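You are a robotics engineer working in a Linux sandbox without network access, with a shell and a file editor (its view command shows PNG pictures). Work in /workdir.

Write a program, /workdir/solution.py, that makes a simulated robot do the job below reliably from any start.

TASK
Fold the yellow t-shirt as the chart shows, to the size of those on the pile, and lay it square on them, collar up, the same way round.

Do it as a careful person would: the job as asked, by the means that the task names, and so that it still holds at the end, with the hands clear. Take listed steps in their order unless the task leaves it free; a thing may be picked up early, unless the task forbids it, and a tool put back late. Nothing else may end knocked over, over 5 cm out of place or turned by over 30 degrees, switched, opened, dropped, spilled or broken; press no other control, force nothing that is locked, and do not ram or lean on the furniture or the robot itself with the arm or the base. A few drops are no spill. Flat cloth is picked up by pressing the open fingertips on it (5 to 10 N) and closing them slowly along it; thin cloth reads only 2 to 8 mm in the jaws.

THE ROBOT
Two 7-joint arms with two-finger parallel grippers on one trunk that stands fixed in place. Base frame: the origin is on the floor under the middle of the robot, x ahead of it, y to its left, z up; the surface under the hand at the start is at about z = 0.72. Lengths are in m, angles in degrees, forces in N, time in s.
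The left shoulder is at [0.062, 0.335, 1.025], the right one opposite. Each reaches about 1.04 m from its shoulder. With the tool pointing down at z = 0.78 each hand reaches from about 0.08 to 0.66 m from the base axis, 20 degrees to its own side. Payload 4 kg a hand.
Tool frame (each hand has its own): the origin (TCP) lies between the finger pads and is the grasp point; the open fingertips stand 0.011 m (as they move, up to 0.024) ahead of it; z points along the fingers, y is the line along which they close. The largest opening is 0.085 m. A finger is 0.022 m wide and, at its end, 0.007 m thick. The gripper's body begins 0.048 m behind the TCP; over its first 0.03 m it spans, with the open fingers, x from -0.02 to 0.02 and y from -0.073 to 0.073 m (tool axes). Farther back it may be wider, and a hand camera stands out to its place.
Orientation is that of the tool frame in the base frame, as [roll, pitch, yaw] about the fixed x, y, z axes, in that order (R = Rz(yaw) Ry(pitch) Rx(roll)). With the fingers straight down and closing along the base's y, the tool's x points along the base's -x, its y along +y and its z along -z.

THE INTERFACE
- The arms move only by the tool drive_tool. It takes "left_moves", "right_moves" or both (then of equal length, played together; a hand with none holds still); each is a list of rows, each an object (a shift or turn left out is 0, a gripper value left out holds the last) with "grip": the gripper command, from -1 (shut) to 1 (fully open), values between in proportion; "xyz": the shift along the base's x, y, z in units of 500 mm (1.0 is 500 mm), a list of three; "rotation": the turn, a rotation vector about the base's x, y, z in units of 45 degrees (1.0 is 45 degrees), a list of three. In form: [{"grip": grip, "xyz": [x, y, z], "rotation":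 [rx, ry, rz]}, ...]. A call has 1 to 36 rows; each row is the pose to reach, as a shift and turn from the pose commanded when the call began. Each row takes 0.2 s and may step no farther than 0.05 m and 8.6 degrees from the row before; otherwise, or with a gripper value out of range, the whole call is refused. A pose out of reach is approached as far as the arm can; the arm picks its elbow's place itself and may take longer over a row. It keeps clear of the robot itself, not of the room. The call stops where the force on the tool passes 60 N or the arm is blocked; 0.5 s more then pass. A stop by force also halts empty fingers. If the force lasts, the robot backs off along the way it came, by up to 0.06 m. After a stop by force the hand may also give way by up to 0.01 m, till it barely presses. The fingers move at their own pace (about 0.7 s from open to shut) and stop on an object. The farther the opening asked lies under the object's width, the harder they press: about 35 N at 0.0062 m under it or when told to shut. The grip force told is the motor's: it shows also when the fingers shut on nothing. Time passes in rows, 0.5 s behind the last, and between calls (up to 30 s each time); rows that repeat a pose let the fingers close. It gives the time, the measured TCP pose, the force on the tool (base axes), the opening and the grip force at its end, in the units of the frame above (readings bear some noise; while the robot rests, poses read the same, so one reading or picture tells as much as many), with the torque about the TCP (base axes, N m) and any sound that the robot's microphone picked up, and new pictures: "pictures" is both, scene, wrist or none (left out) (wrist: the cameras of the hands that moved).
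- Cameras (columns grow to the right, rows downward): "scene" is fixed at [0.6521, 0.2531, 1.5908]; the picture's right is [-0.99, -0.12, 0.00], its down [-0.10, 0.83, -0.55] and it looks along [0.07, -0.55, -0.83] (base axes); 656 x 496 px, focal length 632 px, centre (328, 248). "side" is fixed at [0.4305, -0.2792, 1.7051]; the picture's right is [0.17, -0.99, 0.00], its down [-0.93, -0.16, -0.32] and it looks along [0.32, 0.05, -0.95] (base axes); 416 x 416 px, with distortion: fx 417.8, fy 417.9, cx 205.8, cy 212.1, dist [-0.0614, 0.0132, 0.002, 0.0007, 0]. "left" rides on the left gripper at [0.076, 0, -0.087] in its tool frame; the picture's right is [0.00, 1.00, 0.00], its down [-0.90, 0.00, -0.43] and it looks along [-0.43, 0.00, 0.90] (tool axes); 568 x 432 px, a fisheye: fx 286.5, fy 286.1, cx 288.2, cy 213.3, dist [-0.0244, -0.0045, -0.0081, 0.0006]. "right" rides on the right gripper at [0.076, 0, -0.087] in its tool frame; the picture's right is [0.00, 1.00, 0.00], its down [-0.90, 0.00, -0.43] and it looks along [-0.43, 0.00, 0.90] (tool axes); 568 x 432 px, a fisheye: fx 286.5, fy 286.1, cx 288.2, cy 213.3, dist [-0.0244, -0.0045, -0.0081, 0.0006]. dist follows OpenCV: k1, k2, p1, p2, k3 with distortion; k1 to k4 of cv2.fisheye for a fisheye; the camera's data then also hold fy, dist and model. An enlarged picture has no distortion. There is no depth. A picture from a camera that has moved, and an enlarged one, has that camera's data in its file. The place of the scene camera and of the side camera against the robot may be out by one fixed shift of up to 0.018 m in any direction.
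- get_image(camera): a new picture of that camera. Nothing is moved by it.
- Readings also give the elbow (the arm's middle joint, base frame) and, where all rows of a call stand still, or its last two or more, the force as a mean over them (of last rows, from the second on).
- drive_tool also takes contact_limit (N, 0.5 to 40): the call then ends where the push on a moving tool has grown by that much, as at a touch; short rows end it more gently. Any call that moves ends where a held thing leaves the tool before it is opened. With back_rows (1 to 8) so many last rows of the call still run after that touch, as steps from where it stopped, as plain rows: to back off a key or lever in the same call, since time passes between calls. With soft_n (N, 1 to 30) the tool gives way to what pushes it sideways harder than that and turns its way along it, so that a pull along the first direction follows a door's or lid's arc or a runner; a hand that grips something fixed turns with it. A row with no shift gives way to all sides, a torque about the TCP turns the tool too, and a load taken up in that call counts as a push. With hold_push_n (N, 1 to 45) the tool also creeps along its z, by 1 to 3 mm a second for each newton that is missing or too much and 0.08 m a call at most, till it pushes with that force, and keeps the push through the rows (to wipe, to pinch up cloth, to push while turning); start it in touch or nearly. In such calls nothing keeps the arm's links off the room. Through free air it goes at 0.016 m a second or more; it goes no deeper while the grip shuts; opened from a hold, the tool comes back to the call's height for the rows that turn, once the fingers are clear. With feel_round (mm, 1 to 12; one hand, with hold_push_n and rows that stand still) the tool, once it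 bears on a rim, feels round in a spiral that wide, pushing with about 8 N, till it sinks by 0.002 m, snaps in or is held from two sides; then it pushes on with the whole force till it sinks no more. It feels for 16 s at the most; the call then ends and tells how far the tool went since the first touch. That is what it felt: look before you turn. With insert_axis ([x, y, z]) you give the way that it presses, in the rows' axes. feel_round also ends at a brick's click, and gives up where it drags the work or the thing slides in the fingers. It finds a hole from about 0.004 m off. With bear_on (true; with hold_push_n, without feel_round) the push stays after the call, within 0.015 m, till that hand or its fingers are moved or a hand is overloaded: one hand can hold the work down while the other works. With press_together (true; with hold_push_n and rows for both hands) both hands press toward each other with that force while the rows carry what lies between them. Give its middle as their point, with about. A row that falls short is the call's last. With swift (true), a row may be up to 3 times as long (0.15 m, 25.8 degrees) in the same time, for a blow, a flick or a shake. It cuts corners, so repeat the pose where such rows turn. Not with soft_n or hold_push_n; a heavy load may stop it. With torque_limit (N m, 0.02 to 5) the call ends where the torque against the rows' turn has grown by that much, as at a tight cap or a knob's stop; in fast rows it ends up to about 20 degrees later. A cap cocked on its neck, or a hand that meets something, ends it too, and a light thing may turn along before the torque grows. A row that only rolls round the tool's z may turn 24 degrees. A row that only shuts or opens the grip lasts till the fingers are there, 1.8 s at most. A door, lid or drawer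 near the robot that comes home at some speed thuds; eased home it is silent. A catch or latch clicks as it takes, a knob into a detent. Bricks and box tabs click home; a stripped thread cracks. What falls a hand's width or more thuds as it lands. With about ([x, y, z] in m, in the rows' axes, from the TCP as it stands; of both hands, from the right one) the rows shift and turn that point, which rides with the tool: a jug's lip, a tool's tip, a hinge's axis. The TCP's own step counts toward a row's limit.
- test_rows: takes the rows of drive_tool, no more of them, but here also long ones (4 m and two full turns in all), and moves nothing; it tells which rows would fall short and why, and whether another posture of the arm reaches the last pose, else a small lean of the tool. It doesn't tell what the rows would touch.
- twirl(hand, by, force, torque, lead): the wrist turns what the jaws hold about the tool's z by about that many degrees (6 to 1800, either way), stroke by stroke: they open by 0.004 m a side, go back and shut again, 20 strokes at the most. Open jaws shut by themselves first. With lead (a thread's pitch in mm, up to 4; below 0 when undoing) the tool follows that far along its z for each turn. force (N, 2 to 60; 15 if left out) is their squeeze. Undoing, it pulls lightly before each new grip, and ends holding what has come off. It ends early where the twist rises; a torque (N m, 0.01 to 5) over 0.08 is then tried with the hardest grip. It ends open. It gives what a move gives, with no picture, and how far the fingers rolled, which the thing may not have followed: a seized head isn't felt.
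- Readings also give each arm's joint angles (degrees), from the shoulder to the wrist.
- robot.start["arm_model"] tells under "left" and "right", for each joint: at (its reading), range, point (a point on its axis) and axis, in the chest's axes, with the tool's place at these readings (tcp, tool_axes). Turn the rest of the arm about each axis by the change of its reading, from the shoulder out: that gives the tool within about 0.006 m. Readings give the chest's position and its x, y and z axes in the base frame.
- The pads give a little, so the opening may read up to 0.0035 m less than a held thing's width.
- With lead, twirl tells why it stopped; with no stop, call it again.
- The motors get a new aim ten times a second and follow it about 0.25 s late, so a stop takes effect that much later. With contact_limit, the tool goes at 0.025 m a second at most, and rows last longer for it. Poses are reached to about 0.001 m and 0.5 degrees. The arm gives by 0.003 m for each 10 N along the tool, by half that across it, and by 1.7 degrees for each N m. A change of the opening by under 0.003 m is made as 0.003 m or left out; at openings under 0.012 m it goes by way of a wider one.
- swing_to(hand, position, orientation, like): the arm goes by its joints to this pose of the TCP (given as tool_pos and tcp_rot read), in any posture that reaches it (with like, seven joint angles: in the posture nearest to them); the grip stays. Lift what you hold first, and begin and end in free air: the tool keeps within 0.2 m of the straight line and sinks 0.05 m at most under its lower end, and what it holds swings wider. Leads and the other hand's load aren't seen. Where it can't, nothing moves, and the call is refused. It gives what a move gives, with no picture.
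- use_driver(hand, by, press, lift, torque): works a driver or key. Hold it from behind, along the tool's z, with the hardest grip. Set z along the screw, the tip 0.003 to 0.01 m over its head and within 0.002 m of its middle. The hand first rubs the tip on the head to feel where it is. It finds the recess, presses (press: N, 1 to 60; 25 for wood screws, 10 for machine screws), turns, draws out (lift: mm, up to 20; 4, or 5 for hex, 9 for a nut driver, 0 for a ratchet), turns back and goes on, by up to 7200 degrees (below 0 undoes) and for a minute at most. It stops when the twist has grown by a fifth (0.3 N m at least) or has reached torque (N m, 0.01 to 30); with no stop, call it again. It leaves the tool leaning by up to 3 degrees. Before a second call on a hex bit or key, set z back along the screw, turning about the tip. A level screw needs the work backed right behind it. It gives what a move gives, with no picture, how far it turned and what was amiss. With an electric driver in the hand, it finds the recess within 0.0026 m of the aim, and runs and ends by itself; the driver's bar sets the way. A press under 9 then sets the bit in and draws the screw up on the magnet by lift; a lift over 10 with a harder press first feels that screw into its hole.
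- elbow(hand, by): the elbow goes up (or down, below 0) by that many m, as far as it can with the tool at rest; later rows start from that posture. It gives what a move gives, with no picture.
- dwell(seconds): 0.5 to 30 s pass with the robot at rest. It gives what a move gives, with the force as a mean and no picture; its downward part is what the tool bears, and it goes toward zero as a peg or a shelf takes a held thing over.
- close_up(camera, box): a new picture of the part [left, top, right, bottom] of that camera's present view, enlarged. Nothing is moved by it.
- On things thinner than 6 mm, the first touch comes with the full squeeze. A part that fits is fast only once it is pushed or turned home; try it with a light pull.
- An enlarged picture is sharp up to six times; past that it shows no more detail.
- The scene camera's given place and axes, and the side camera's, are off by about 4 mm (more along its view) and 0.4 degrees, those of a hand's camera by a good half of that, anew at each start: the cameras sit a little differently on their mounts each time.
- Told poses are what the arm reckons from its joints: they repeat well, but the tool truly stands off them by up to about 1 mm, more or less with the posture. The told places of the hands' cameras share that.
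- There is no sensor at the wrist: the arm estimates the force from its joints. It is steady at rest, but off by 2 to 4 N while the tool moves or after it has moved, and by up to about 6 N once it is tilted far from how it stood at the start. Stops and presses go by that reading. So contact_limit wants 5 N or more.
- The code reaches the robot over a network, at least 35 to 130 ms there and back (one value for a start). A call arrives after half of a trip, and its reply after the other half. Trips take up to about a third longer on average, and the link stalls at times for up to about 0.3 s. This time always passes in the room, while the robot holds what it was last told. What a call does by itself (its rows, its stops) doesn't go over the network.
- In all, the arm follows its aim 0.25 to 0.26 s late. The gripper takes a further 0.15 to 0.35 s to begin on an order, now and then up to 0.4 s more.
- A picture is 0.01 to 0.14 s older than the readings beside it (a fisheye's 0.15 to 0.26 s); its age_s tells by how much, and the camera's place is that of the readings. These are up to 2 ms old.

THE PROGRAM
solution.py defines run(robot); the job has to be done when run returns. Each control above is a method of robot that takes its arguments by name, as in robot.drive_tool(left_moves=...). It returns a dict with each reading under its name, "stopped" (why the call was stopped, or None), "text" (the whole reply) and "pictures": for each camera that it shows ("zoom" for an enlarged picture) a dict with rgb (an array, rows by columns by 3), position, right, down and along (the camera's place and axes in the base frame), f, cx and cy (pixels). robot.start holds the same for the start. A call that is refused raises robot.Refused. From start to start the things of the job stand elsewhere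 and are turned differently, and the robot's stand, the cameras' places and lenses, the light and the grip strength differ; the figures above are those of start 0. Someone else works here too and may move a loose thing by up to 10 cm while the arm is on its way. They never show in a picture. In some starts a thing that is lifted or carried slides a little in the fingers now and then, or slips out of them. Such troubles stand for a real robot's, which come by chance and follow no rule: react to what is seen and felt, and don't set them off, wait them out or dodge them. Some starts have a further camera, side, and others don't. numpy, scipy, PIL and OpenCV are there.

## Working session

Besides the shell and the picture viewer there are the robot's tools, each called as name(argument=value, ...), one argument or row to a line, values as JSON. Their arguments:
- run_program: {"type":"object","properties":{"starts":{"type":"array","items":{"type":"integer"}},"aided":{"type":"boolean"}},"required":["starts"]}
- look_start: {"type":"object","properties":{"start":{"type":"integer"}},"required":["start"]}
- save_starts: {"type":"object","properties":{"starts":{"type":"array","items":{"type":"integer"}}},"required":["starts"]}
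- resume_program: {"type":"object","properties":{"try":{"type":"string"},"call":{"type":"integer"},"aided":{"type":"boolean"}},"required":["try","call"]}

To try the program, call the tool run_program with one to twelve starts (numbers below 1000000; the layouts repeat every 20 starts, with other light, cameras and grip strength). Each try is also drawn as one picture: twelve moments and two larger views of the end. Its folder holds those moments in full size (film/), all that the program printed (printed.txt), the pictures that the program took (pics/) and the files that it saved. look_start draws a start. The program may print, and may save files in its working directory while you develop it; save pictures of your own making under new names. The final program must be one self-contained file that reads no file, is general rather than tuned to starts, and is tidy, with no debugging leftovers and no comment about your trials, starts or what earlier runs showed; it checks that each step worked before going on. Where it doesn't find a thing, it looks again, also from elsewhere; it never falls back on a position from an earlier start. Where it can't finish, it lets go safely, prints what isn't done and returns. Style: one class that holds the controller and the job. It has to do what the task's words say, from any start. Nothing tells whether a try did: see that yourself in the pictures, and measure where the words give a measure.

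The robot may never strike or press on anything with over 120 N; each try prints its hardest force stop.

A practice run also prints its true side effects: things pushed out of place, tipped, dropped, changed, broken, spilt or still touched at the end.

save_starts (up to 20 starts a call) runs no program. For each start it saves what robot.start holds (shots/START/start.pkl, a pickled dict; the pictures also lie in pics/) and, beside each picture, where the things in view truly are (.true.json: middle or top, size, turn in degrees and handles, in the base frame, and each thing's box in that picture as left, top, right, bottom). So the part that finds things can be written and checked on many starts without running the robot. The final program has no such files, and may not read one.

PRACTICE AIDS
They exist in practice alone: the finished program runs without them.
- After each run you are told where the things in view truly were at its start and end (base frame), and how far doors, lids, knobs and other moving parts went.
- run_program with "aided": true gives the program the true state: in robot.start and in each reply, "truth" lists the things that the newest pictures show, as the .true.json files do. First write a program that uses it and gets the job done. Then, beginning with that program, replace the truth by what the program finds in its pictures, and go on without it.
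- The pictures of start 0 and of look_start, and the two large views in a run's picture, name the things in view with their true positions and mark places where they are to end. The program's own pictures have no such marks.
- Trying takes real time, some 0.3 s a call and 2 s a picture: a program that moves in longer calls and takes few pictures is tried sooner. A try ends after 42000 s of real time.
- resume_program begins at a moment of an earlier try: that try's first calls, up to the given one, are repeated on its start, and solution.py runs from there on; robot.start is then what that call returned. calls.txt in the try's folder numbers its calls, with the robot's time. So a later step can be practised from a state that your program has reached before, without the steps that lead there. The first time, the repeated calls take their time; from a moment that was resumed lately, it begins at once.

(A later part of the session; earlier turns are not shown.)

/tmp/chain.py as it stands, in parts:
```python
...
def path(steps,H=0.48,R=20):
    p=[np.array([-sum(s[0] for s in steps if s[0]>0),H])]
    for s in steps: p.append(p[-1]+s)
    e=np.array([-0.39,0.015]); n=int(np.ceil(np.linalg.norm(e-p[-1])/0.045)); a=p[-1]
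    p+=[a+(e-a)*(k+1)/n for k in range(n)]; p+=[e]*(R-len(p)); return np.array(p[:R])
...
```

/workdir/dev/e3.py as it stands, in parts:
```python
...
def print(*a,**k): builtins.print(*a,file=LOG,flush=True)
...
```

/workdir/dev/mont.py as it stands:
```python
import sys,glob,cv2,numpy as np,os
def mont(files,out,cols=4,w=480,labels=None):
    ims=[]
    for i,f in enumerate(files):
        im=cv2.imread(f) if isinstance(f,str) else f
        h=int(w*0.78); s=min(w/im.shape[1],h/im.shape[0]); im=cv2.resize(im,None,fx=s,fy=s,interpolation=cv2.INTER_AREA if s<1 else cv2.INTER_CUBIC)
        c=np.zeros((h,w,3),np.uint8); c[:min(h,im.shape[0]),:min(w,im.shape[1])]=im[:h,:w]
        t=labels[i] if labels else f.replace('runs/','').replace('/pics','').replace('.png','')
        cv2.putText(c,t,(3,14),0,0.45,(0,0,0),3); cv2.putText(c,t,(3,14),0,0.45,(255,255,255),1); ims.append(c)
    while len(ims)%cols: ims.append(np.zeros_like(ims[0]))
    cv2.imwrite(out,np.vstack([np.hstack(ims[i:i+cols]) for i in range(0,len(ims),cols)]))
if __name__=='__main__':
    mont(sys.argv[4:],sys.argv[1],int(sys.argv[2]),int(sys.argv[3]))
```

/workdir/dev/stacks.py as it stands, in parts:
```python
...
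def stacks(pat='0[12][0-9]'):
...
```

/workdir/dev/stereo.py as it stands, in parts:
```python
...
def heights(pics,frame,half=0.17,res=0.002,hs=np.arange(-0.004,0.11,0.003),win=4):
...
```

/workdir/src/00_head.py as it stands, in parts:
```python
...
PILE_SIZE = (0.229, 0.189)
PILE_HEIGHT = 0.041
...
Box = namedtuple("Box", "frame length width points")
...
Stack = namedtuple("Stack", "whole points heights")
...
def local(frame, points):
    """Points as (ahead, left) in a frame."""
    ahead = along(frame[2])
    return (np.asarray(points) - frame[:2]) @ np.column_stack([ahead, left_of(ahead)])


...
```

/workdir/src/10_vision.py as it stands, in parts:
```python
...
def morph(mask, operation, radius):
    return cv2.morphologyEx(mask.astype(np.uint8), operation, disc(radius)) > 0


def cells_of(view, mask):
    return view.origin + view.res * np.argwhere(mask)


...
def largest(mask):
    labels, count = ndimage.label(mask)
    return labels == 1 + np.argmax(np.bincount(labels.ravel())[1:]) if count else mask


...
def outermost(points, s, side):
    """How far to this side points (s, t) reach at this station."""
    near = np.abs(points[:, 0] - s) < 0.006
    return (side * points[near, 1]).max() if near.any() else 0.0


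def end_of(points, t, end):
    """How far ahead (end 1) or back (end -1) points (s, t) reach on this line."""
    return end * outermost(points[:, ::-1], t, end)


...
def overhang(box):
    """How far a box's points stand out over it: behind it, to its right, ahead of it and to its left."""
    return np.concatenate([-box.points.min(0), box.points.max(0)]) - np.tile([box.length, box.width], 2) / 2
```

```bash
cd /workdir; cat dev/devlog.py dev/e14.py dev/mk.sh dev/stackview.py dev/stacks.py dev/dry.py
```

```text
# ---------------- dev ----------------
import builtins,time,os,re,pickle,inspect,traceback
LOG=open('log.txt','w'); T0=time.time(); CAP=[80*60]; NOTES=[]
class TimeUp(Exception): pass
def log(*a): builtins.print(*a,file=LOG,flush=True)
def start_no(): return int(re.search(r'start(\d+)',os.getcwd()).group(1))
def r3(a): return '('+','.join(('%.3f'%x).replace('0.','.',1) if abs(x)<1 else '%.3f'%x for x in np.ravel(a))+')'
def r0(a): return '('+','.join('%.0f'%x for x in np.ravel(a))+')'
def wrapm(name):
    def deco(f):
        old=getattr(ShirtFolder,name); static=isinstance(inspect.getattr_static(ShirtFolder,name),staticmethod)
        setattr(ShirtFolder,name,staticmethod(lambda *a,**k:f(old,*a,**k)) if static else (lambda *a,**k:f(old,*a,**k))); return f
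    return deco
def hem_of(o): return np.median([end_of(o,t,-1) for t in np.linspace(-0.11,0.11,7)])
def caller(skip=()):
    f=inspect.currentframe().f_back
    while f.f_code.co_name in('<lambda>','<genexpr>','<dictcomp>','move','go','drive','go_pairs','_','carry_over','arrives','travel','<listcomp>',*skip): f=f.f_back
    return f.f_code.co_name
def dump(d): pickle.dump((d.lane,d.pile,NOTES),open('notes.pkl','wb'))
@wrapm('drive')
def _(old,self,rows,**o):
    if time.time()-T0>CAP[0]: raise TimeUp()
    t0=time.time(); ok=old(self,rows,**o); r=self.reply; who=caller()
    if who not in('look_from','approach','survey') or not ok: self.did=who if who in('lay_across','let_go') else getattr(self,'did','')
    log(' %s %dr %.0fs t=%.0f'%(who,len(next(iter(rows.values()))),time.time()-t0,r['clock']),*['%s%s F%s w%.1f J%s'%(h[0].upper(),r3(self.measured(h,rows[h][-1].width).tip),r0(r[h+'_ft_force']),r[h+'_grip_width']*1000,r0(r[h+'_joint angles'])) for h in rows])
    if not ok and not(o and 'changed by as much' in (r['stopped'] or '')): log('  !!',[r3(p[-1].tip) for p in rows.values()],r['stopped'],'|',' '.join(l for l in r['text'].split('\n') if not l.startswith(('left_','right_','chest','clock','truth')))[:300])
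    return ok
@wrapm('swing')
def _(old,self,hand,pose):
    t0=time.time(); ok=old(self,hand,pose); r=self.reply
    log(' swing %.0fs t=%.0f'%(time.time()-t0,r['clock']),hand,ok,r0(r[hand+'_joint angles']),'' if ok else r['text'][-300:]); return ok
def picture(self,hand):
    o=self.robot.get_image(camera=hand); self.truth=o.get('truth',[]); self.cam=hand; return {**o['pictures'][hand],'fingers_shut':self.aim[hand].width<0.01}
ShirtFolder.picture=picture
def note(d,tag,box=(149,0,429,280),frame=None):
    T=[t for t in getattr(d,'truth',[]) if 'lies_open' in t]; F=d.lane if frame is None else frame
    if T:
        T=T[0]; log('TRUTH',tag,'open',T['lies_open'],'top',T['top_z'],'own',[r3(local(d.lane,p[:2])) for p in T['own_corners']],'neck',r3(local(d.lane,T['neck'][:2])) if 'neck' in T else None)
        if frame is not None: log('STACK',tag,'centre',r3(local(d.pile,T['centre'][:2])),'corners',[r3(local(d.pile,p[:2])) for p in T['corners']],'neck',r3(local(d.pile,T['neck'][:2])),{k:v for k,v in T.items() if k not in('name','centre','corners','own_corners','neck','box')},[(r3(local(d.pile,t['centre'][:2])),round(wrap(t['yaw']+90-d.pile[2]))) for t in d.truth if t['name'].startswith('folded')])
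    else: log('TRUTH',tag,'open 0 top 0 own',['(0,0)']*4,'neck (0,0)')
    d.robot.close_up(camera=d.cam,box=list(box)); NOTES.append(dict(tag=tag,spots=[],frame=F if frame is None else np.append(place(frame,-0.2),frame[2]))); dump(d)
@wrapm('survey')
def _(old,d):
    old(d); log('PILE',r3(d.pile),'EDGE',r3(d.edge),'LANE',r3(d.lane),r3(d.margins),'SHIRT',r3(d.shirt_at)); d.did='heap'
@wrapm('see_shirt')
def _(old,d,*a,**k):
    s=old(d,*a,**k); who=caller(); note(d,d.did if who in('spread','work') else {'fold_side':'side','fold':'hem','see_packet':'yaw'}.get(who,who)); return s
@wrapm('collar_end')
def _(old,d,frame,top,f):
    c=old(d,frame,top,f); log('COLLAR',r3(local(frame,c)-(top,0))); return c
@wrapm('choose_hold')
def _(old,d,shirt,last,lay,misses):
    st,g=old(d,shirt,last,lay,misses); d.did='slide' if st is None else 'H' if st is BY_HEAP else 'F' if st is BY_HEM else 'T' if st is BY_TOP else 'N'; log('HOLD',d.did,'lay',lay,'misses',misses,'match %.2f area %.3f'%(match_shirt(shirt)[1],shirt.area)); return st,g
@wrapm('hold_up')
def _(old,d,st):
    a=np.linalg.norm(d.aim['left'].tip-d.aim['right'].tip)/2; h=old(d,st); log('HALF %.3f -> %.3f'%(a,h)); return h
@wrapm('lies_ready')
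def _(old,d,shirt,lee):
    f=old(d,shirt,lee); fr,e=fit_shirt(shirt,d.lane[2])
    if e<0.015: log('FIT',f is not None,r3(local(d.lane,fr[:2])),'%.0f'%(fr[2]-d.lane[2]),'err %.4f hem %.3f'%(e,hem_of(local(fr,shirt.points))))
    return f
@wrapm('pinch')
def _(old,self,grips,*a,**k):
    if NOTES: NOTES[-1]['spots']+=[g[1].tip[:2] for g in grips.values()]; dump(self)
    log('GRIPS',*['%s f%.0f s%s'%(h[0],g[0].facing,r0(g[0].slant)) for h,g in grips.items()]); return old(self,grips,*a,**k)
@wrapm('loose_ends')
def _(old,P,side):
    e=old(P,side); log('EDGES',side,[r0([1000*outermost(P,s,k) for s in np.arange(0.02,0.43,0.04)]) for k in(1,-1)],r3(e),'hem %.3f'%hem_of(P)); return e
@wrapm('check_strip')
def _(old,b,shirt):
    log('STRIP',r3(b.frame),r3(b[1:3]),'over',r0(1000*overhang(b)))
    try: old(b,shirt)
    except Setback:
        if STRICT[0] or b.width>0.23: raise
@wrapm('check_packet')
def _(old,p):
    log('PACKET',r3(p.frame),r3(p[1:3]),'over',r0(1000*overhang(p)))
    try: old(p)
    except Setback:
        if STRICT[0] or p.length>0.26 or p.width>0.23: raise
@wrapm('plan_transfer')
def _(old,d,p,bite):
    o=old(d,p,bite); log('TRANSFER',*['%s %s h%.3f f%.0f s%s'%(h[0],r3(local(d.pile,q.tip[:2])),height_of(q)-PILE_HEIGHT,q.facing-d.pile[2],r0(local((0,0,d.pile[2]),q.slant))) for h,q in o[2][-1].items()]); return o
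STRICT=[False]
@wrapm('see_stack')
def _(old,d):
    o=old(d); h=o.heights+PILE_HEIGHT
    log('OVER',r0(1000*overhang(Box(d.pile,*PILE_SIZE,local(d.pile,o.whole.points)))),o.whole.ink is not None,'H',r0(1000*np.percentile(h,[10,50,90,99,99.5,100])) if len(h) else None,'mis %.3f'%d.misplacement(o)); note(d,'end',(174,40,404,270),d.pile); return o
@wrapm('find_pile_again')
def _(old,d):
    old(d); log('PILE2',r3(d.pile))
_init=Setback.__init__
def _i(self,*a):
    _init(self,*a)
    if not isinstance(self,OutOfReach): log('SETBACK',*a)
Setback.__init__=_i
@wrapm('let_go')
def _(old,d):
    import sys; e=sys.exc_info()[1]
    if isinstance(e,OutOfReach): log('SETBACK reach',e,[f.name for f in traceback.extract_tb(e.__traceback__) if f.name[0] not in '<_'])
    old(d)
_run=run
def run(robot):
    try: setup(robot); _run(robot); log('END %.0f min'%((time.time()-T0)/60))
    except TimeUp: log('TIMEUP')
    except Exception: log(traceback.format_exc()); print('EXC')

def lies_square(d,stack):
    for t in(0,0.012):
        if d.misplacement(stack)>0.045: break
        d.smooth(stack,t); stack=d.see_stack()
    d.robot.get_image(camera='scene'); d.last_stack=stack
    return False
ShirtFolder.lies_square=lies_square
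@wrapm('take_off')
def _(old,d,stack): old(d,d.last_stack); log('TAKEN OFF %.0f min'%((time.time()-T0)/60))
def setup(robot):
    CAP[0]=125*60
#!/bin/bash
cd /workdir; cat src/[0-8]*.py dev/devlog.py "$@" > solution.py
import sys; sys.path.insert(0,'/workdir/dev')
from stacks import *
def tile(s,W=260):
    p=load(s['pics'][-1]); pile=s['pile']; st=np.linspace(0.17,-0.17,W)
    S,T=np.meshgrid(st,st,indexing='ij'); xy=place(pile,S,T)
    c,r,_=project(p,np.dstack([xy,np.full(S.shape,TABLE_Z+0.06)])); im=cv2.remap(p['rgb'][:,:,::-1].copy(),c.astype('f4'),r.astype('f4'),cv2.INTER_CUBIC)
    h=sample(s['stack'].view,s['heights'],xy); hm=cv2.applyColorMap(np.uint8(np.clip((h-0.03)/0.07,0,1)*255),cv2.COLORMAP_TURBO)
    px=lambda P:np.round((0.17-np.asarray(P)[:,::-1])/0.34*(W-1)).astype(np.int32)
    for i in(im,hm):
        cv2.polylines(i,[px(rectangle((0,0,0),*PILE_SIZE))],True,(255,255,255),1); cv2.polylines(i,[px(s['corners'])],True,(0,0,255),1); cv2.circle(i,tuple(map(int,px([s['neck']])[0])),3,(255,0,255),-1)
    cv2.putText(im,s['name']+' %.3f'%s['top'],(2,12),0,.45,(0,0,0),1); return np.vstack([im,hm])
if __name__=='__main__':
    S=[s for s in stacks() if any(re.fullmatch(a,s['name']) for a in sys.argv[1:])]; T=[tile(s) for s in S]; n=6
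    while len(T)%n and len(T)>n: T.append(T[0]*0)
    cv2.imwrite('/tmp/a.png',np.vstack([np.hstack(T[i:i+n]) for i in range(0,len(T),n)]))
import sys; sys.path.insert(0,'/workdir/dev')
from lib import *
def stacks(pat='0[12][0-9]'):
    out=[]
    for D in [x for x in sorted(glob.glob(f'/workdir/runs/{pat}_start*')) if x.split('/')[-1]>='016']:
        notes=pickle.load(open(D+'/notes.pkl','rb'))[2]; P=sorted(glob.glob(D+'/pics/*.png')); Z=[i for i,f in enumerate(P) if 'zoom' in f]
        logs=[l for l in open(D+'/log.txt') if l.startswith('STACK')]
        for k,e in enumerate([i for i,x in enumerate(notes) if x['tag']=='end']):
            fr=notes[e]['frame']; pile=np.append(place(fr,0.2),fr[2]); i=Z[e]; c=f'/tmp/stack_{D[-11:]}_{k}.pkl'.replace('//','/').replace('_/','_')
            if not os.path.exists(c):
                pics=[load(f) for f in P[i-(4 if D.split('/')[-1]>='019' else 3):i]]; view=top_view(pics[-1],pile[:2],0.2,0.002,PILE_HEIGHT+0.01)
                pickle.dump((tuple(view),relief(pics,view)),open(c,'wb'))
            v,h=pickle.load(open(c,'rb')); view=View(*v); l=logs[k]
            nums=lambda s:np.array([list(map(float,x.split(','))) for x in re.findall(r'\((-?[\d.]+,-?[\d.]+)\)',s)])
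            N=nums(l); out.append(dict(name=D.split('/')[-1].replace('_start','_')+':%d'%k,pile=pile,stack=sight_of(view,view.cloth|view.ink),heights=h,centre=N[0],corners=N[1:5],neck=N[5],top=float(re.search(r"top_z': ([\d.]+)",l).group(1)),zoom=P[i],pics=P[i-3:i]))
    return out
if __name__=='__main__':
    for s in stacks(): print(s['name'],s['top'],local(s['pile'],s['stack'].ink) if s['stack'].ink is not None else None,s['neck'])
import sys,glob; sys.path.insert(0,'/workdir/dev')
from stub import *
import dataset as ds
def recorded(run):
    I=[i for i in pickle.load(open('/tmp/items.pkl','rb')) if run+'/' in i['file']]; out={}
    for it in I:
        sh=ds.sight(it)[2]; out[it['tag']]=(ds.local(it['lane'],sh.points),None if sh.ink is None else ds.local(it['lane'],sh.ink))
    return out
REC=recorded(os.environ.get('REC','015_start51'))
def survey_pics(n):
    D=[d for r in('016','015','014','013','011','010','009','008') for k in (n%20,n%20+20,n%20+40) for d in glob.glob(f'/workdir/runs/{r}_start{k}')][0]
    P=sorted(f for f in glob.glob(D+'/pics/*.png') if '000_' not in f and 'zoom' not in f and 'scene' not in f)
    return P[:2] if '008_' in D else P[:4]
def synth(n,g):
    SF=g['ShirtFolder']; place=g['place']; k=[0]; P=[loadpic(f) for f in survey_pics(n)]; mt=SF.map_table; heap=[]
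    so=g['sight_of']
    def map_table(self,pics):
        g['sight_of']=lambda v,c:(heap.append(so(v,c)),heap[-1])[1]; ok=mt(self,P); g['sight_of']=so; return ok
    SF.map_table=map_table
    def mk(pts,ink,middle):
        o=np.asarray(middle)-0.45; m=np.zeros((451,451),bool); ij=np.round((pts-o)/0.002).astype(int).clip(0,450); m[ij[:,0],ij[:,1]]=1; m=g['morph'](m,cv2.MORPH_CLOSE,3)
        return so(g['View'](o,0.002,m|True,~m,m,m&False),m)._replace(ink=ink)
    def box(l,w): return np.stack(np.meshgrid(np.arange(-l/2,l/2,0.001),np.arange(-w/2,w/2,0.001)),-1).reshape(-1,2)
    def shirt_in(self,p,middle,thick):
        k[0]+=1; L=self.lane
        def rec(tag,f=lambda P:P):
            P,ink=REC[tag]; return mk(place(L,*f(P).T),None if ink is None else place(L,*ink),middle)
        if getattr(self,'did','')=='slide' and k[0]==2: k[0]=1; self.did=''; P=heap[-1].points; return mk(P-P.mean(0)+place(L,0.15,0.025),None,middle)
        if k[0]==1: return mk(heap[-1].points,None,middle)
        if k[0]<=4: return rec('HTF'[k[0]-2])
        fr=g['fit_shirt'](rec('F'),L[2])[0]; Q=g['local'](fr,rec('F').points)
        who=sys._getframe(1).f_code.co_name; who=g['caller'](('shirt_in','see_shirt'))
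        if who=='fold_side':
            cuts.append(last[0]); keep=np.ones(len(Q),bool)
            for side,ends in cuts: keep&=~((side*Q[:,1]>0.092)&((len(ends)==2)|((Q[:,0]>0.14)==(ends[0][0]>0.2))))
            return mk(place(fr,*Q[keep].T),None,middle)
        if who=='collar_end': return mk(place(fr,*(Q[np.abs(Q[:,1])<0.092]-(0.17,0)).T),None,middle)
        if who=='fold': return mk(place(fr,*(box(0.217,0.184)+(0.155,0)).T),None,middle)
        return mk(place(self.turning_place(),*box(0.217,0.184).T),None,middle)
    cuts=[]; last=[None]; ps=SF.plan_side
    def plan_side(self,frame,side,lie,ends,bite): o=ps(self,frame,side,lie,ends,bite); last[0]=(side,ends); return o
    SF.plan_side=plan_side
    SF.shirt_in=shirt_in
    SF.find_pile_again=lambda self:self.see_pile(); SF.see_stack=lambda self:(self.see_pile(),g["Stack"](mk(place(self.pile,*box(.22,.19).T),self.pile[:2],self.pile[:2]),box(.22,.19),np.full(len(box(.22,.19)),.03)))[1]; SF.lies_square=SF.lies_square if os.environ.get('SQ') else lambda *a:True
    g["MOST_FOLDINGS"]=int(os.environ.get("FOLDINGS",1))
if __name__=='__main__':
  for n in map(int,sys.argv[1:]):
    os.makedirs(f'/tmp/x_start{n}',exist_ok=True); os.chdir(f'/tmp/x_start{n}'); g={}
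    exec(compile(open('/workdir/solution.py').read(),'solution.py','exec'),g); synth(n,g); r=Stub(n,survey_pics(n)[:1]); g['run'](r)
    print(n,'t %.0f emin %.2f gap %.3f at %.0f'%(r.o['clock'],r.emin,r.gap,r.gap_at),r.notes[:2],len(r.notes),[l.strip()[:150] for l in open('log.txt') if 'SETB' in l or 'Error' in l][:3],[l.split('LANE')[1][:52] for l in open('log.txt') if 'LANE' in l][:1],flush=True)
```

```bash
cd /workdir; for n in 62 65 66 74 71 78 89; do echo == $n; grep -E "^ smooth|^OVER" runs/019_start$n/log.txt | sed -E 's/ J\([^)]*\)//g' | cut -c1-150; done
```

```text
== 62
OVER (18,-4,-14,5) True H (60,72,88,90,92,92) mis 0.034
 smooth 1r 27s t=206 L(.649,-.041,.788) F(1,0,-0) w85.1
 smooth 1r 57s t=208 L(.649,-.042,.783) F(0,0,2) w85.1
 smooth 1r 29s t=208 L(.649,-.042,.782) F(1,-0,4) w85.5
 smooth 8r 97s t=211 R(.847,-.049,.782) F(-1,0,2) w85.1
 smooth 1r 25s t=212 L(.649,-.040,.824) F(1,1,-0) w85.1 R(.846,-.050,.826) F(-0,2,1) w85.1
OVER (19,-8,-13,11) True H (60,68,80,84,84,84) mis 0.018
 smooth 1r 18s t=230 L(.653,-.040,.787) F(1,-0,0) w85.1
 smooth 1r 52s t=231 L(.653,-.039,.785) F(-0,-1,4) w85.5
 smooth 1r 27s t=232 L(.654,-.039,.784) F(-1,0,5) w85.5
 smooth 8r 111s t=235 R(.847,-.038,.782) F(-2,2,3) w85.1
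 smooth 1r 36s t=236 L(.653,-.040,.825) F(1,1,-2) w85.1 R(.846,-.038,.825) F(-1,1,2) w85.1
OVER (20,-4,-14,8) True H (60,68,82,84,84,86) mis 0.018
== 65
OVER (-6,8,-12,12) True H (64,72,78,102,110,118) mis 0.023
 smooth 1r 17s t=228 L(.405,-.424,.788) F(0,-3,-0) w85.1
 smooth 1r 52s t=230 L(.405,-.425,.778) F(-1,-2,2) w85.1
 smooth 1r 36s t=231 L(.405,-.425,.778) F(-0,-1,4) w85.1
 smooth 8r 85s t=233 R(.543,-.552,.778) F(-1,-1,0) w85.1
 smooth 1r 37s t=234 L(.405,-.425,.818) F(0,-2,0) w85.1 R(.543,-.551,.823) F(-0,-0,-1) w85.1
OVER (-6,9,7,12) True H (62,66,72,74,74,74) mis 0.014
 smooth 1r 15s t=253 L(.404,-.424,.787) F(-0,-1,-0) w85.1
 smooth 1r 47s t=254 L(.405,-.424,.778) F(-1,-2,2) w85.1
 smooth 1r 28s t=255 L(.405,-.424,.777) F(-2,-1,4) w85.1
 smooth 8r 87s t=257 R(.552,-.543,.779) F(0,0,-0) w85.1
 smooth 1r 27s t=258 L(.405,-.423,.817) F(-2,-2,-0) w85.1 R(.551,-.543,.823) F(-1,-2,-1) w85.1
OVER (-6,9,7,12) True H (62,68,72,74,74,76) mis 0.014
== 66
OVER (6,11,-12,15) True H (58,64,74,76,76,78) mis 0.024
 smooth 1r 27s t=195 L(.598,-.321,.788) F(0,-3,2) w84.8
 smooth 1r 52s t=196 L(.598,-.322,.781) F(-1,-1,4) w85.3
 smooth 1r 26s t=197 L(.598,-.322,.780) F(1,-1,6) w85.3
 smooth 8r 100s t=199 R(.777,-.254,.777) F(-4,-2,2) w85.3
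 smooth 1r 27s t=200 L(.597,-.320,.818) F(0,-1,-1) w84.8 R(.780,-.252,.822) F(1,2,1) w85.3
OVER (-8,9,15,10) True H (60,70,78,84,84,84) mis 0.032
 smooth 1r 17s t=217 L(.623,-.311,.787) F(-1,-1,0) w84.8
 smooth 1r 46s t=218 L(.624,-.311,.780) F(-1,-2,2) w85.3
 smooth 1r 21s t=219 L(.624,-.311,.779) F(-1,-0,5) w85.3
 smooth 7r 78s t=221 R(.775,-.242,.778) F(1,2,2) w85.3
 smooth 1r 19s t=222 L(.622,-.310,.819) F(-1,-3,-1) w84.8 R(.775,-.242,.822) F(-0,4,1) w85.3
OVER (-8,10,14,11) True H (60,68,76,80,82,82) mis 0.033
== 74
OVER (15,-3,-15,15) True H (58,68,74,80,82,84) mis 0.040
 smooth 1r 25s t=275 R(.636,.107,.788) F(1,-3,-2) w85.2
 smooth 1r 60s t=277 R(.637,.107,.780) F(2,-1,-1) w85.2
 smooth 1r 37s t=278 R(.637,.107,.779) F(2,-0,1) w85.2
 smooth 8r 108s t=280 L(.805,.009,.779) F(-6,8,-1) w85.6
 smooth 1r 29s t=280 L(.807,.006,.826) F(1,2,-2) w85.2 R(.636,.106,.820) F(1,-0,-2) w85.2
OVER (-9,2,23,7) True H (58,66,78,86,86,88) mis 0.025
 smooth 1r 24s t=301 R(.659,.093,.788) F(1,-2,-3) w85.2
 smooth 1r 51s t=302 R(.660,.093,.781) F(1,-3,-1) w85.2
 smooth 1r 27s t=303 R(.660,.093,.780) F(-1,-2,2) w85.6
 smooth 7r 92s t=305 L(.811,.018,.780) F(-4,6,1) w85.9
 smooth 1r 30s t=305 L(.812,.016,.825) F(0,2,-2) w85.2 R(.659,.092,.819) F(0,-1,-4) w85.2
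OVER (-9,4,36,10) True H (60,72,82,92,94,94) mis 0.139
== 71
OVER (-4,10,5,10) True H (66,70,76,82,84,84) mis 0.010
 smooth 1r 27s t=203 L(.653,-.127,.788) F(1,-2,2) w85.2
 smooth 1r 55s t=205 L(.653,-.128,.778) F(2,-0,4) w85.2
 smooth 1r 28s t=205 L(.653,-.128,.778) F(2,0,6) w85.2
 smooth 8r 77s t=208 R(.832,-.064,.781) F(-0,0,1) w84.8
 smooth 1r 32s t=209 L(.652,-.128,.818) F(1,-1,-0) w85.2 R(.831,-.065,.824) F(-0,-1,1) w84.8
OVER (-3,8,1,12) True H (64,70,72,76,76,76) mis 0.011
 smooth 1r 12s t=226 L(.650,-.126,.787) F(1,-2,1) w85.2
 smooth 1r 53s t=228 L(.650,-.127,.779) F(2,-2,2) w85.2
 smooth 1r 24s t=228 L(.650,-.126,.778) F(2,-2,5) w85.2
 smooth 8r 99s t=231 R(.827,-.054,.782) F(0,-0,-0) w84.8
 smooth 1r 36s t=233 L(.649,-.127,.820) F(1,-1,1) w85.2 R(.826,-.054,.826) F(0,0,0) w84.8
OVER (-4,8,3,12) True H (64,68,70,74,76,76) mis 0.011
== 78
OVER (9,13,-14,24) True H (58,66,74,76,96,106) mis 0.022
 smooth 1r 20s t=207 L(.661,-.108,.789) F(-0,2,0) w85.2
 smooth 1r 52s t=209 L(.662,-.108,.777) F(-0,2,0) w85.2
 smooth 1r 24s t=210 L(.662,-.108,.776) F(1,0,4) w85.2
 smooth 8r 69s t=212 R(.856,-.059,.783) F(0,-1,0) w84.8
 smooth 1r 32s t=214 L(.662,-.107,.818) F(-0,1,-0) w85.2 R(.855,-.058,.824) F(-2,1,1) w84.8
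OVER (10,11,-14,25) True H (56,66,74,76,78,94) mis 0.022
 smooth 1r 14s t=233 L(.656,-.109,.787) F(-2,2,-0) w85.2
 smooth 1r 51s t=234 L(.656,-.109,.777) F(-0,0,3) w85.2
 smooth 1r 29s t=235 L(.656,-.109,.776) F(-0,-0,4) w85.2
 smooth 8r 85s t=237 R(.853,-.046,.783) F(-2,-0,2) w84.8
 smooth 1r 36s t=239 L(.656,-.109,.818) F(-1,1,0) w85.2 R(.852,-.047,.826) F(1,0,0) w84.8
OVER (10,11,-14,25) True H (56,66,72,76,76,90) mis 0.023
== 89
OVER (6,9,-16,1) True H (58,62,68,72,72,76) mis 0.044
 smooth 1r 22s t=274 R(.644,.056,.788) F(-2,1,-1) w85.2
 smooth 1r 64s t=276 R(.645,.056,.781) F(-2,-0,1) w85.2
 smooth 1r 37s t=277 R(.644,.056,.780) F(-2,-1,4) w85.2
 smooth 8r 102s t=279 L(.822,.118,.780) F(2,-0,-1) w85.2
 smooth 1r 24s t=280 L(.822,.118,.824) F(-2,-2,-4) w84.8 R(.644,.056,.822) F(-2,1,-2) w85.2
OVER (7,9,-15,2) True H (60,64,72,74,74,74) mis 0.020
 smooth 1r 14s t=296 R(.634,.053,.787) F(-2,0,-2) w85.2
 smooth 1r 55s t=298 R(.635,.053,.781) F(-4,0,1) w85.2
 smooth 1r 33s t=298 R(.635,.053,.780) F(-3,-0,5) w85.2
 smooth 8r 96s t=301 L(.820,.130,.782) F(-0,-2,0) w85.2
 smooth 1r 27s t=301 L(.819,.130,.827) F(1,-1,-3) w85.2 R(.634,.053,.821) F(-2,0,-2) w85.2
OVER (8,7,-16,1) True H (58,62,70,72,74,74) mis 0.021
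```

```bash
cd /workdir; python3 dev/stackview.py '019_(66|74|89|65):.'
```

```text
(no output)
```

View /tmp/a.png

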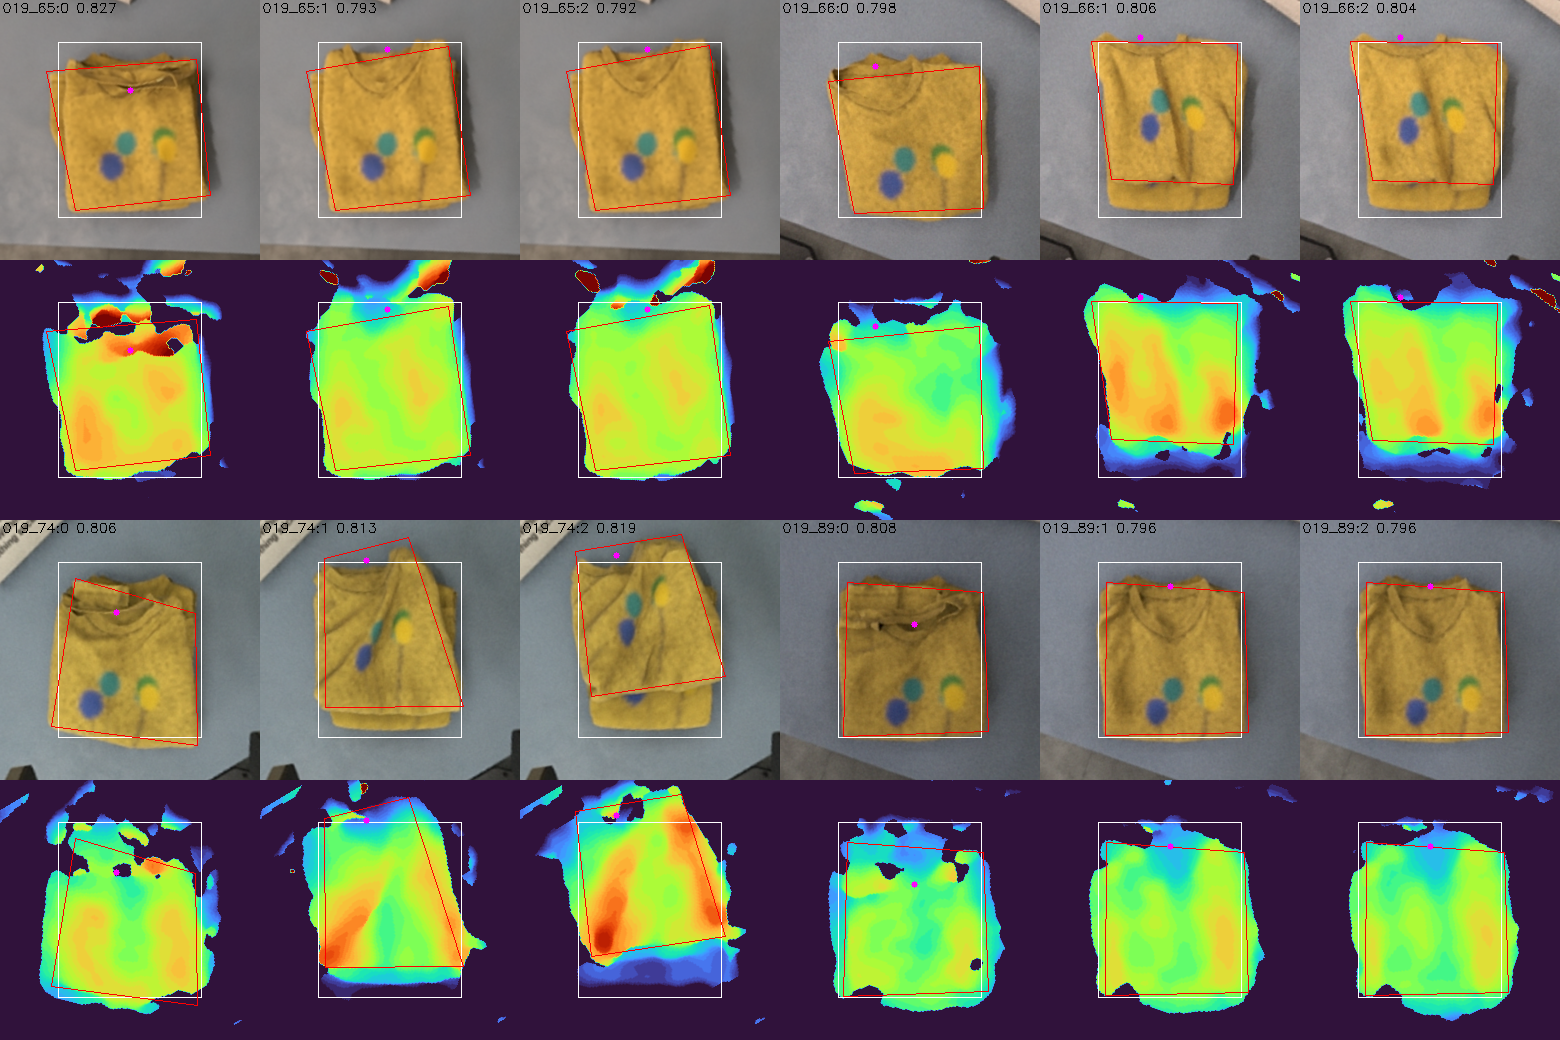

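```bash
cd /workdir; cat dev/lib.py | head -30; cat > /tmp/cal2.py <<'E'
import sys; sys.path.insert(0,'/workdir/dev')
from stacks import *
np.set_printoptions(linewidth=200)
def mk(s):
    view=s['stack'].view; heights=s['heights']-PILE_HEIGHT
    shirt=largest(morph(s['stack'].mask&(heights>0.013),cv2.MORPH_OPEN,3))
    return Stack(s['stack'],local(s['pile'],cells_of(view,shirt)),heights[shirt])
f=lambda a:' '.join('%4.0f'%(1000*x) for x in np.ravel(a))
if __name__=='__main__':
  for s in stacks():
    k=mk(s)
    if len(k.points)<100: print(s['name'],'empty'); continue
    ends=[end_of(k.points,t,e)-v for e,v in((-1,-.115),(1,.107)) for t in(.055,-.055)]
    sides=[outermost(k.points,x,side)-.095 for side in(1,-1) for x in(-.07,.05)]
    bey=overhang(Box(s['pile'],*PILE_SIZE,local(s['pile'],k.whole.points)))
    ink=local(s['pile'],k.whole.ink) if k.whole.ink is not None else (9,9)
    inner=k.points[:,0]<0.1
    print('%-10s top %3.0f neck'%(s['name'],1000*(s['top']-.761)),f(s['neck']),'| ends',f(ends),'| sides',f(sides),'| bey',f(bey),'| H',f(np.percentile(k.heights[inner],[50,99.5])),'| ink',f(ink))
E
python3 /tmp/cal2.py
```

```text
import glob,json,pickle,sys,time,re,os
for f in sorted(glob.glob('/workdir/src/[0-8]*.py')): pass
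exec(''.join(open(f).read() for f in sorted(glob.glob('/workdir/src/[0-8]*.py'))))
sys.path.insert(0,'/workdir/dev')
from mont import mont
np.set_printoptions(suppress=True,linewidth=200,precision=3)
def load(f):
    j=json.load(open(f.replace('.png','.json'))); j['rgb']=cv2.imread(f)[:,:,::-1].copy()
    for k in('position','right','down','along'): j[k]=np.array(j[k])
    return j
def rgbview(p,centre,half,res,height=0.002):
    o=np.asarray(centre,float)-half; st=np.arange(round(2*half/res)+1)*res
    x,y=np.meshgrid(o[0]+st,o[1]+st,indexing='ij'); c,r,seen=project(p,np.dstack([x,y,np.full_like(x,TABLE_Z+height)]))
    return cv2.remap(p['rgb'][:,:,::-1].copy(),c.astype('f4'),r.astype('f4'),cv2.INTER_CUBIC)
def poly(im,view,pts,col,closed=True,th=1):
    cv2.polylines(im,[np.round(16*(np.asarray(pts)-view.origin)/view.res).astype(np.int32)[:,::-1].copy()],closed,col,th,cv2.LINE_AA,4)
def upright(im): return im[::-1,::-1].copy()
def bare():
    d=ShirtFolder.__new__(ShirtFolder); return d
def layout(n):
    for D in sorted(glob.glob('/workdir/runs/*_start*'))[::-1]:
        if int(D.split('start')[1])%20==n and os.path.exists(D+'/log.txt'):
            L=[l for l in open(D+'/log.txt') if l.startswith('PILE ') and 'LANE' in l]
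            if L:
                d=bare(); d.pile,d.edge,d.lane=[np.array(list(map(float,x.split(',')))) for x in re.findall(r'\(([^)]*)\)',L[0])[:3]]; return d
016_22:0   top  47 neck   89  -15 | ends   20   19    1    4 | sides    6   -8  -13   -6 | bey   -8   -1   15    6 | H   29   39 | ink  -57   32
016_24:0   top  65 neck   51  -16 | ends   18   10  -31  -27 | sides   12  -10    1    4 | bey   -7    6   11   13 | H   29   55 | ink  -58   25
016_25:0   top  60 neck   47    2 | ends   12    7   11  -25 | sides   -0   -8   -5    3 | bey   -6    5    4    4 | H   33   47 | ink  -59   37
016_32:0   top  41 neck   81   11 | ends   11   15   21    1 | sides    3    2    2   -0 | bey   -6    4   14    7 | H   31   43 | ink  -72   33
016_63:0   top  58 neck   85   -9 | ends   35   38   -2   30 | sides    2    1   -7   -6 | bey   -6   -1   26    4 | H   31   57 | ink  -53   39
017_39:0   top  38 neck   95   -1 | ends    9    8   -6   -7 | sides   15    5   -4   -0 | bey   -0   14  -10   18 | H   25   35 | ink  -60   38
017_39:1   top  37 neck  100    0 | ends   17    8    0   -5 | sides   17    9   -4   -0 | bey   -2   14    2   18 | H   25   33 | ink  -52   37
017_39:2   top  61 neck  134    9 | ends   54   56   12   21 | sides  -95   -6  -95    1 | bey   -8   20   20    7 | H   29   59 | ink   37   22
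017_39:3   top  48 neck  134    9 | ends   62   62    2   11 | sides  -95   -3  -95   -0 | bey   -7   20   18   10 | H   29   45 | ink   33   27
017_44:0   top  62 neck  -31  -88 | ends  -11  -24  -20  -41 | sides   -7    8    6  -19 | bey   38   10  -13   13 | H   29   57 | ink 9000 9000
017_44:1   top  60 neck  -28  -87 | ends  -11  -20 -128  -24 | sides  -23  -96    3  -29 | bey   37   12  -14   13 | H   31   55 | ink 9000 9000
017_44:2   top  77 neck   78  -84 | ends   30   43 -121    8 | sides  -17 -110  -33   -7 | bey   -9   11   15    9 | H   37   71 | ink 9000 9000
017_50:0   top  37 neck   89  -24 | ends   14   13    5  -10 | sides    8   -9  -10    1 | bey   -6    7   -1   10 | H   31   39 | ink  -58   37
017_50:1   top  38 neck  107  -27 | ends   27   11   22    6 | sides   12   -7  -10    6 | bey   -4    8   19   14 | H   25   35 | ink  -29   32
017_50:2   top  48 neck  131  -18 | ends  114  106   40   42 | sides  -95    6  -95   -1 | bey   -5    2   57    7 | H   35   47 | ink  119   25
017_50:3   top  48 neck  131  -18 | ends  129  109   52   41 | sides  -95    5  -95   -0 | bey   -5    2   56    7 | H   35   47 | ink  119   24
017_53:0   top  57 neck  103   17 | ends   11    9   -0    4 | sides   12   14    2    9 | bey   -6   10   10   17 | H   31   53 | ink  -43   26
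017_55:0   top  45 neck   93    6 | ends   16    9    6  -21 | sides   20   11   -0  -11 | bey   -5    0   -0   21 | H   35   49 | ink  -55   38
017_55:1   top  56 neck  127    9 | ends   75   55   26   25 | sides  -95    2  -95    2 | bey   -5    7   28   24 | H   35   55 | ink   56   30
017_55:2   top  55 neck  140   -0 | ends  177  144   87   76 | sides  -95 -125  -95  -26 | bey   -5    7   86   25 | H   37   57 | ink  -58   23
017_55:3   top  55 neck  140   -0 | ends  154  144   87   77 | sides  -95  -24  -95  -25 | bey   -5    4   87   28 | H   33   61 | ink  -58   26
017_60:0   top  57 neck   60   -5 | ends   20   15    5   -6 | sides   -8    4    5   15 | bey   -7   16    2    4 | H   35   55 | ink  -48   10
017_60:1   top  63 neck  139  -22 | ends   74   63   39    6 | sides  -95    9  -95    7 | bey   -7   17   35   14 | H   39   63 | ink  -56   23
017_60:2   top  52 neck  143  -27 | ends  193  221   86   94 | sides  -95  -95  -95  -95 | bey   -7   13   89   10 | H   31   43 | ink  -55   23
017_60:3   top  52 neck  143  -27 | ends  191  227   86   95 | sides  -95  -95  -95  -95 | bey   -6   13   89   10 | H   33   47 | ink  -56   23
018_61:0   top  43 neck   88  -11 | ends   -3   -5   -6  -15 | sides   -5   -5   -8   -9 | bey   10   -6  -13   -2 | H   21   35 | ink  -70   22
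018_61:1   top  32 neck   88   -9 | ends   -3   -7  -14   -9 | sides   -7   -6   -5   -4 | bey   10   -3  -14   -4 | H   21   29 | ink  -71   19
018_61:2   top  36 neck  109  -26 | ends   44   31   25    3 | sides  -32   -9   -7   -4 | bey  -11    1   27    9 | H   23   31 | ink    8   13
018_64:0   top  44 neck   97   -1 | ends   18   20   11    0 | sides    3    4    3   -6 | bey   -8    7    9    8 | H   29   43 | ink  -53   26
018_64:1   top  45 neck  114   10 | ends   31   50   14   10 | sides   -7    4  -40    9 | bey   -7   10   29   11 | H   27   45 | ink  -16   21
018_64:2   top  60 neck  142   22 | ends   82  110   40   64 | sides  -95    9  -95    8 | bey   -6   19   64   12 | H   33   53 | ink  -57   23
018_73:0   top  36 neck   97   -8 | ends   10    1   13   -5 | sides   15    8  -10   -4 | bey    0   -1    5   18 | H   29   37 | ink  -58   45
018_73:1   top  34 neck  102  -16 | ends   18    1   16   -5 | sides    9    8  -11   -2 | bey    0    2   11   14 | H   27   37 | ink  -41   37
018_73:2   top  53 neck  122   -3 | ends   52   44    9   22 | sides  -51    1  -24   -4 | bey   -6    1   29   10 | H   27   45 | ink   24   19
018_76:0   top  52 neck   83   11 | ends    0   -6   -8  -38 | sides   -4    2   -9  -42 | bey    7   -2  -15    5 | H   23   63 | ink  -64   30
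018_76:1   top  36 neck   94    7 | ends    4   -6    0  -18 | sides   -6    2   -9  -26 | bey    9   -2   -7    3 | H   25   33 | ink  -55   28
018_76:2   top  45 neck  120   -0 | ends   38   24   18    4 | sides   -6   -8   -2  -14 | bey  -10    0   34   -5 | H   29   41 | ink   23   25
018_80:0   top  36 neck   95  -18 | ends   11    4   -7   -9 | sides   12  -13  -22   -8 | bey   -2   -1   -4   13 | H   23   29 | ink  -52   32
018_80:1   top  66 neck  104  -47 | ends   57  107   29  -21 | sides  -50    3  -51    6 | bey  -16   11   33   21 | H   27   57 | ink   17   41
018_80:2   top  74 neck  136  -45 | ends  125  124   49   47 | sides  -95   20  -95  -42 | bey  -16   -2   70   21 | H   33   67 | ink  -43   27
018_83:0   top  52 neck   23   11 | ends   -4   -4  -11  -42 | sides   -4   -9   -2  -23 | bey   10    3  -13    6 | H   33   79 | ink 9000 9000
018_83:1   top  38 neck   66   20 | ends   -4   -6  -14   -7 | sides   -6    4   -0  -19 | bey   11    3  -13    8 | H   29   71 | ink 9000 9000
018_83:2   top  38 neck   67   19 | ends   -6   -6  -11   -9 | sides   -5    5   -2  -20 | bey   11    3  -14    8 | H   27   77 | ink 9000 9000
019_167:0  top  48 neck   71    5 | ends   -1   -0   -6  -45 | sides   -7   -3    4    2 | bey    5    7  -10   -2 | H   33   43 | ink  -84   18
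019_62:0   top  51 neck   81    1 | ends   -6    7   -7  -34 | sides    2    2  -13  -15 | bey   18   -4  -14    5 | H   31   51 | ink  -69   32
019_62:1   top  43 neck   81    4 | ends   -8    7   -8  -18 | sides    6    4  -17  -11 | bey   19   -8  -13   11 | H   27   43 | ink  -72   36
019_62:2   top  43 neck   81    4 | ends   -8    5   -7  -18 | sides    4    5  -17  -11 | bey   20   -4  -14    8 | H   27   43 | ink  -72   33
019_65:0   top  66 neck   52   -1 | ends    7   15   -6  -23 | sides  -10    2    7   -5 | bey   -6    8  -12   12 | H   31   69 | ink  -48   25
019_65:1   top  32 neck  106    3 | ends    7   11    6   14 | sides  -10    5    7   -5 | bey   -6    9    7   12 | H   25   33 | ink  -49   24
019_65:2   top  31 neck  106    3 | ends    7   11    3   14 | sides  -11    4    7   -5 | bey   -6    9    7   12 | H   27   33 | ink  -49   24
019_66:0   top  37 neck   84   45 | ends   10    9  -24   -8 | sides  -11   13   10    7 | bey    6   11  -12   15 | H   23   35 | ink  -72   25
019_66:1   top  45 neck  121   39 | ends   32   28   12    1 | sides  -19   -7  -25    6 | bey   -8    9   15   10 | H   31   43 | ink    5   26
019_66:2   top  43 neck  121   39 | ends   33   29   11   -0 | sides  -15   -3  -10    7 | bey   -8   10   14   11 | H   27   41 | ink    1   28
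019_71:0   top  39 neck   99   -4 | ends    9    9    1    9 | sides   -1   10    9   -2 | bey   -4   10    5   10 | H   29   43 | ink  -46   14
019_71:1   top  34 neck  100   -3 | ends    7    9   -0    5 | sides   -3   11    6   -5 | bey   -3    8    1   12 | H   29   35 | ink  -49   16
019_71:2   top  34 neck  101   -3 | ends    7    9   -5    9 | sides   -4   11    6   -5 | bey   -4    8    3   12 | H   27   35 | ink  -47   16
019_74:0   top  45 neck   49   18 | ends   -1    4  -10  -40 | sides   13    2   -6  -12 | bey   15   -3  -15   15 | H   27   41 | ink  -72   52
019_74:1   top  52 neck  118   31 | ends   23   25   -3    4 | sides   -1    2    0  -16 | bey   -9    2   23    7 | H   25   45 | ink   -8   35
019_74:2   top  58 neck  124   44 | ends   42   60    4   21 | sides  -19    8 -139   -3 | bey   -9    4   36   10 | H   31   53 | ink   27   31
019_78:0   top  34 neck   73   16 | ends   -8   -1  -12   -8 | sides   18   22   11   10 | bey    9   13  -14   24 | H   25   55 | ink  -77   29
019_78:1   top  34 neck   75   19 | ends   -8   -6  -13   -8 | sides   17   22   10    8 | bey   10   11  -14   25 | H   25   37 | ink  -79   29
019_78:2   top  33 neck   75   19 | ends   -8    0  -12   -9 | sides   18   23   10    8 | bey   10   11  -14   25 | H   25   35 | ink  -80   29
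019_89:0   top  47 neck   34   -6 | ends   13   -1  -41  -44 | sides   -6   -7   -1  -15 | bey    6    9  -16    1 | H   21   31 | ink  -82   16
019_89:1   top  35 neck   83    0 | ends   16   -3  -20  -14 | sides   -7   -3    7   -1 | bey    7    9  -15    2 | H   23   33 | ink  -81   17
019_89:2   top  35 neck   83    0 | ends   14   -4  -21  -14 | sides   -7   -2    7   -1 | bey    8    7  -16    1 | H   21   33 | ink  -82   17
```

```bash
cd /workdir; python3 dev/stackview.py '018_83:[02]' '018_76:1' '019_167:0' '019_78:1' '019_62:1' '016_22:0' '017_50:0' '018_80:0' '017_53:0' '017_55:0' '018_64:0'
```

```text
(no output)
```

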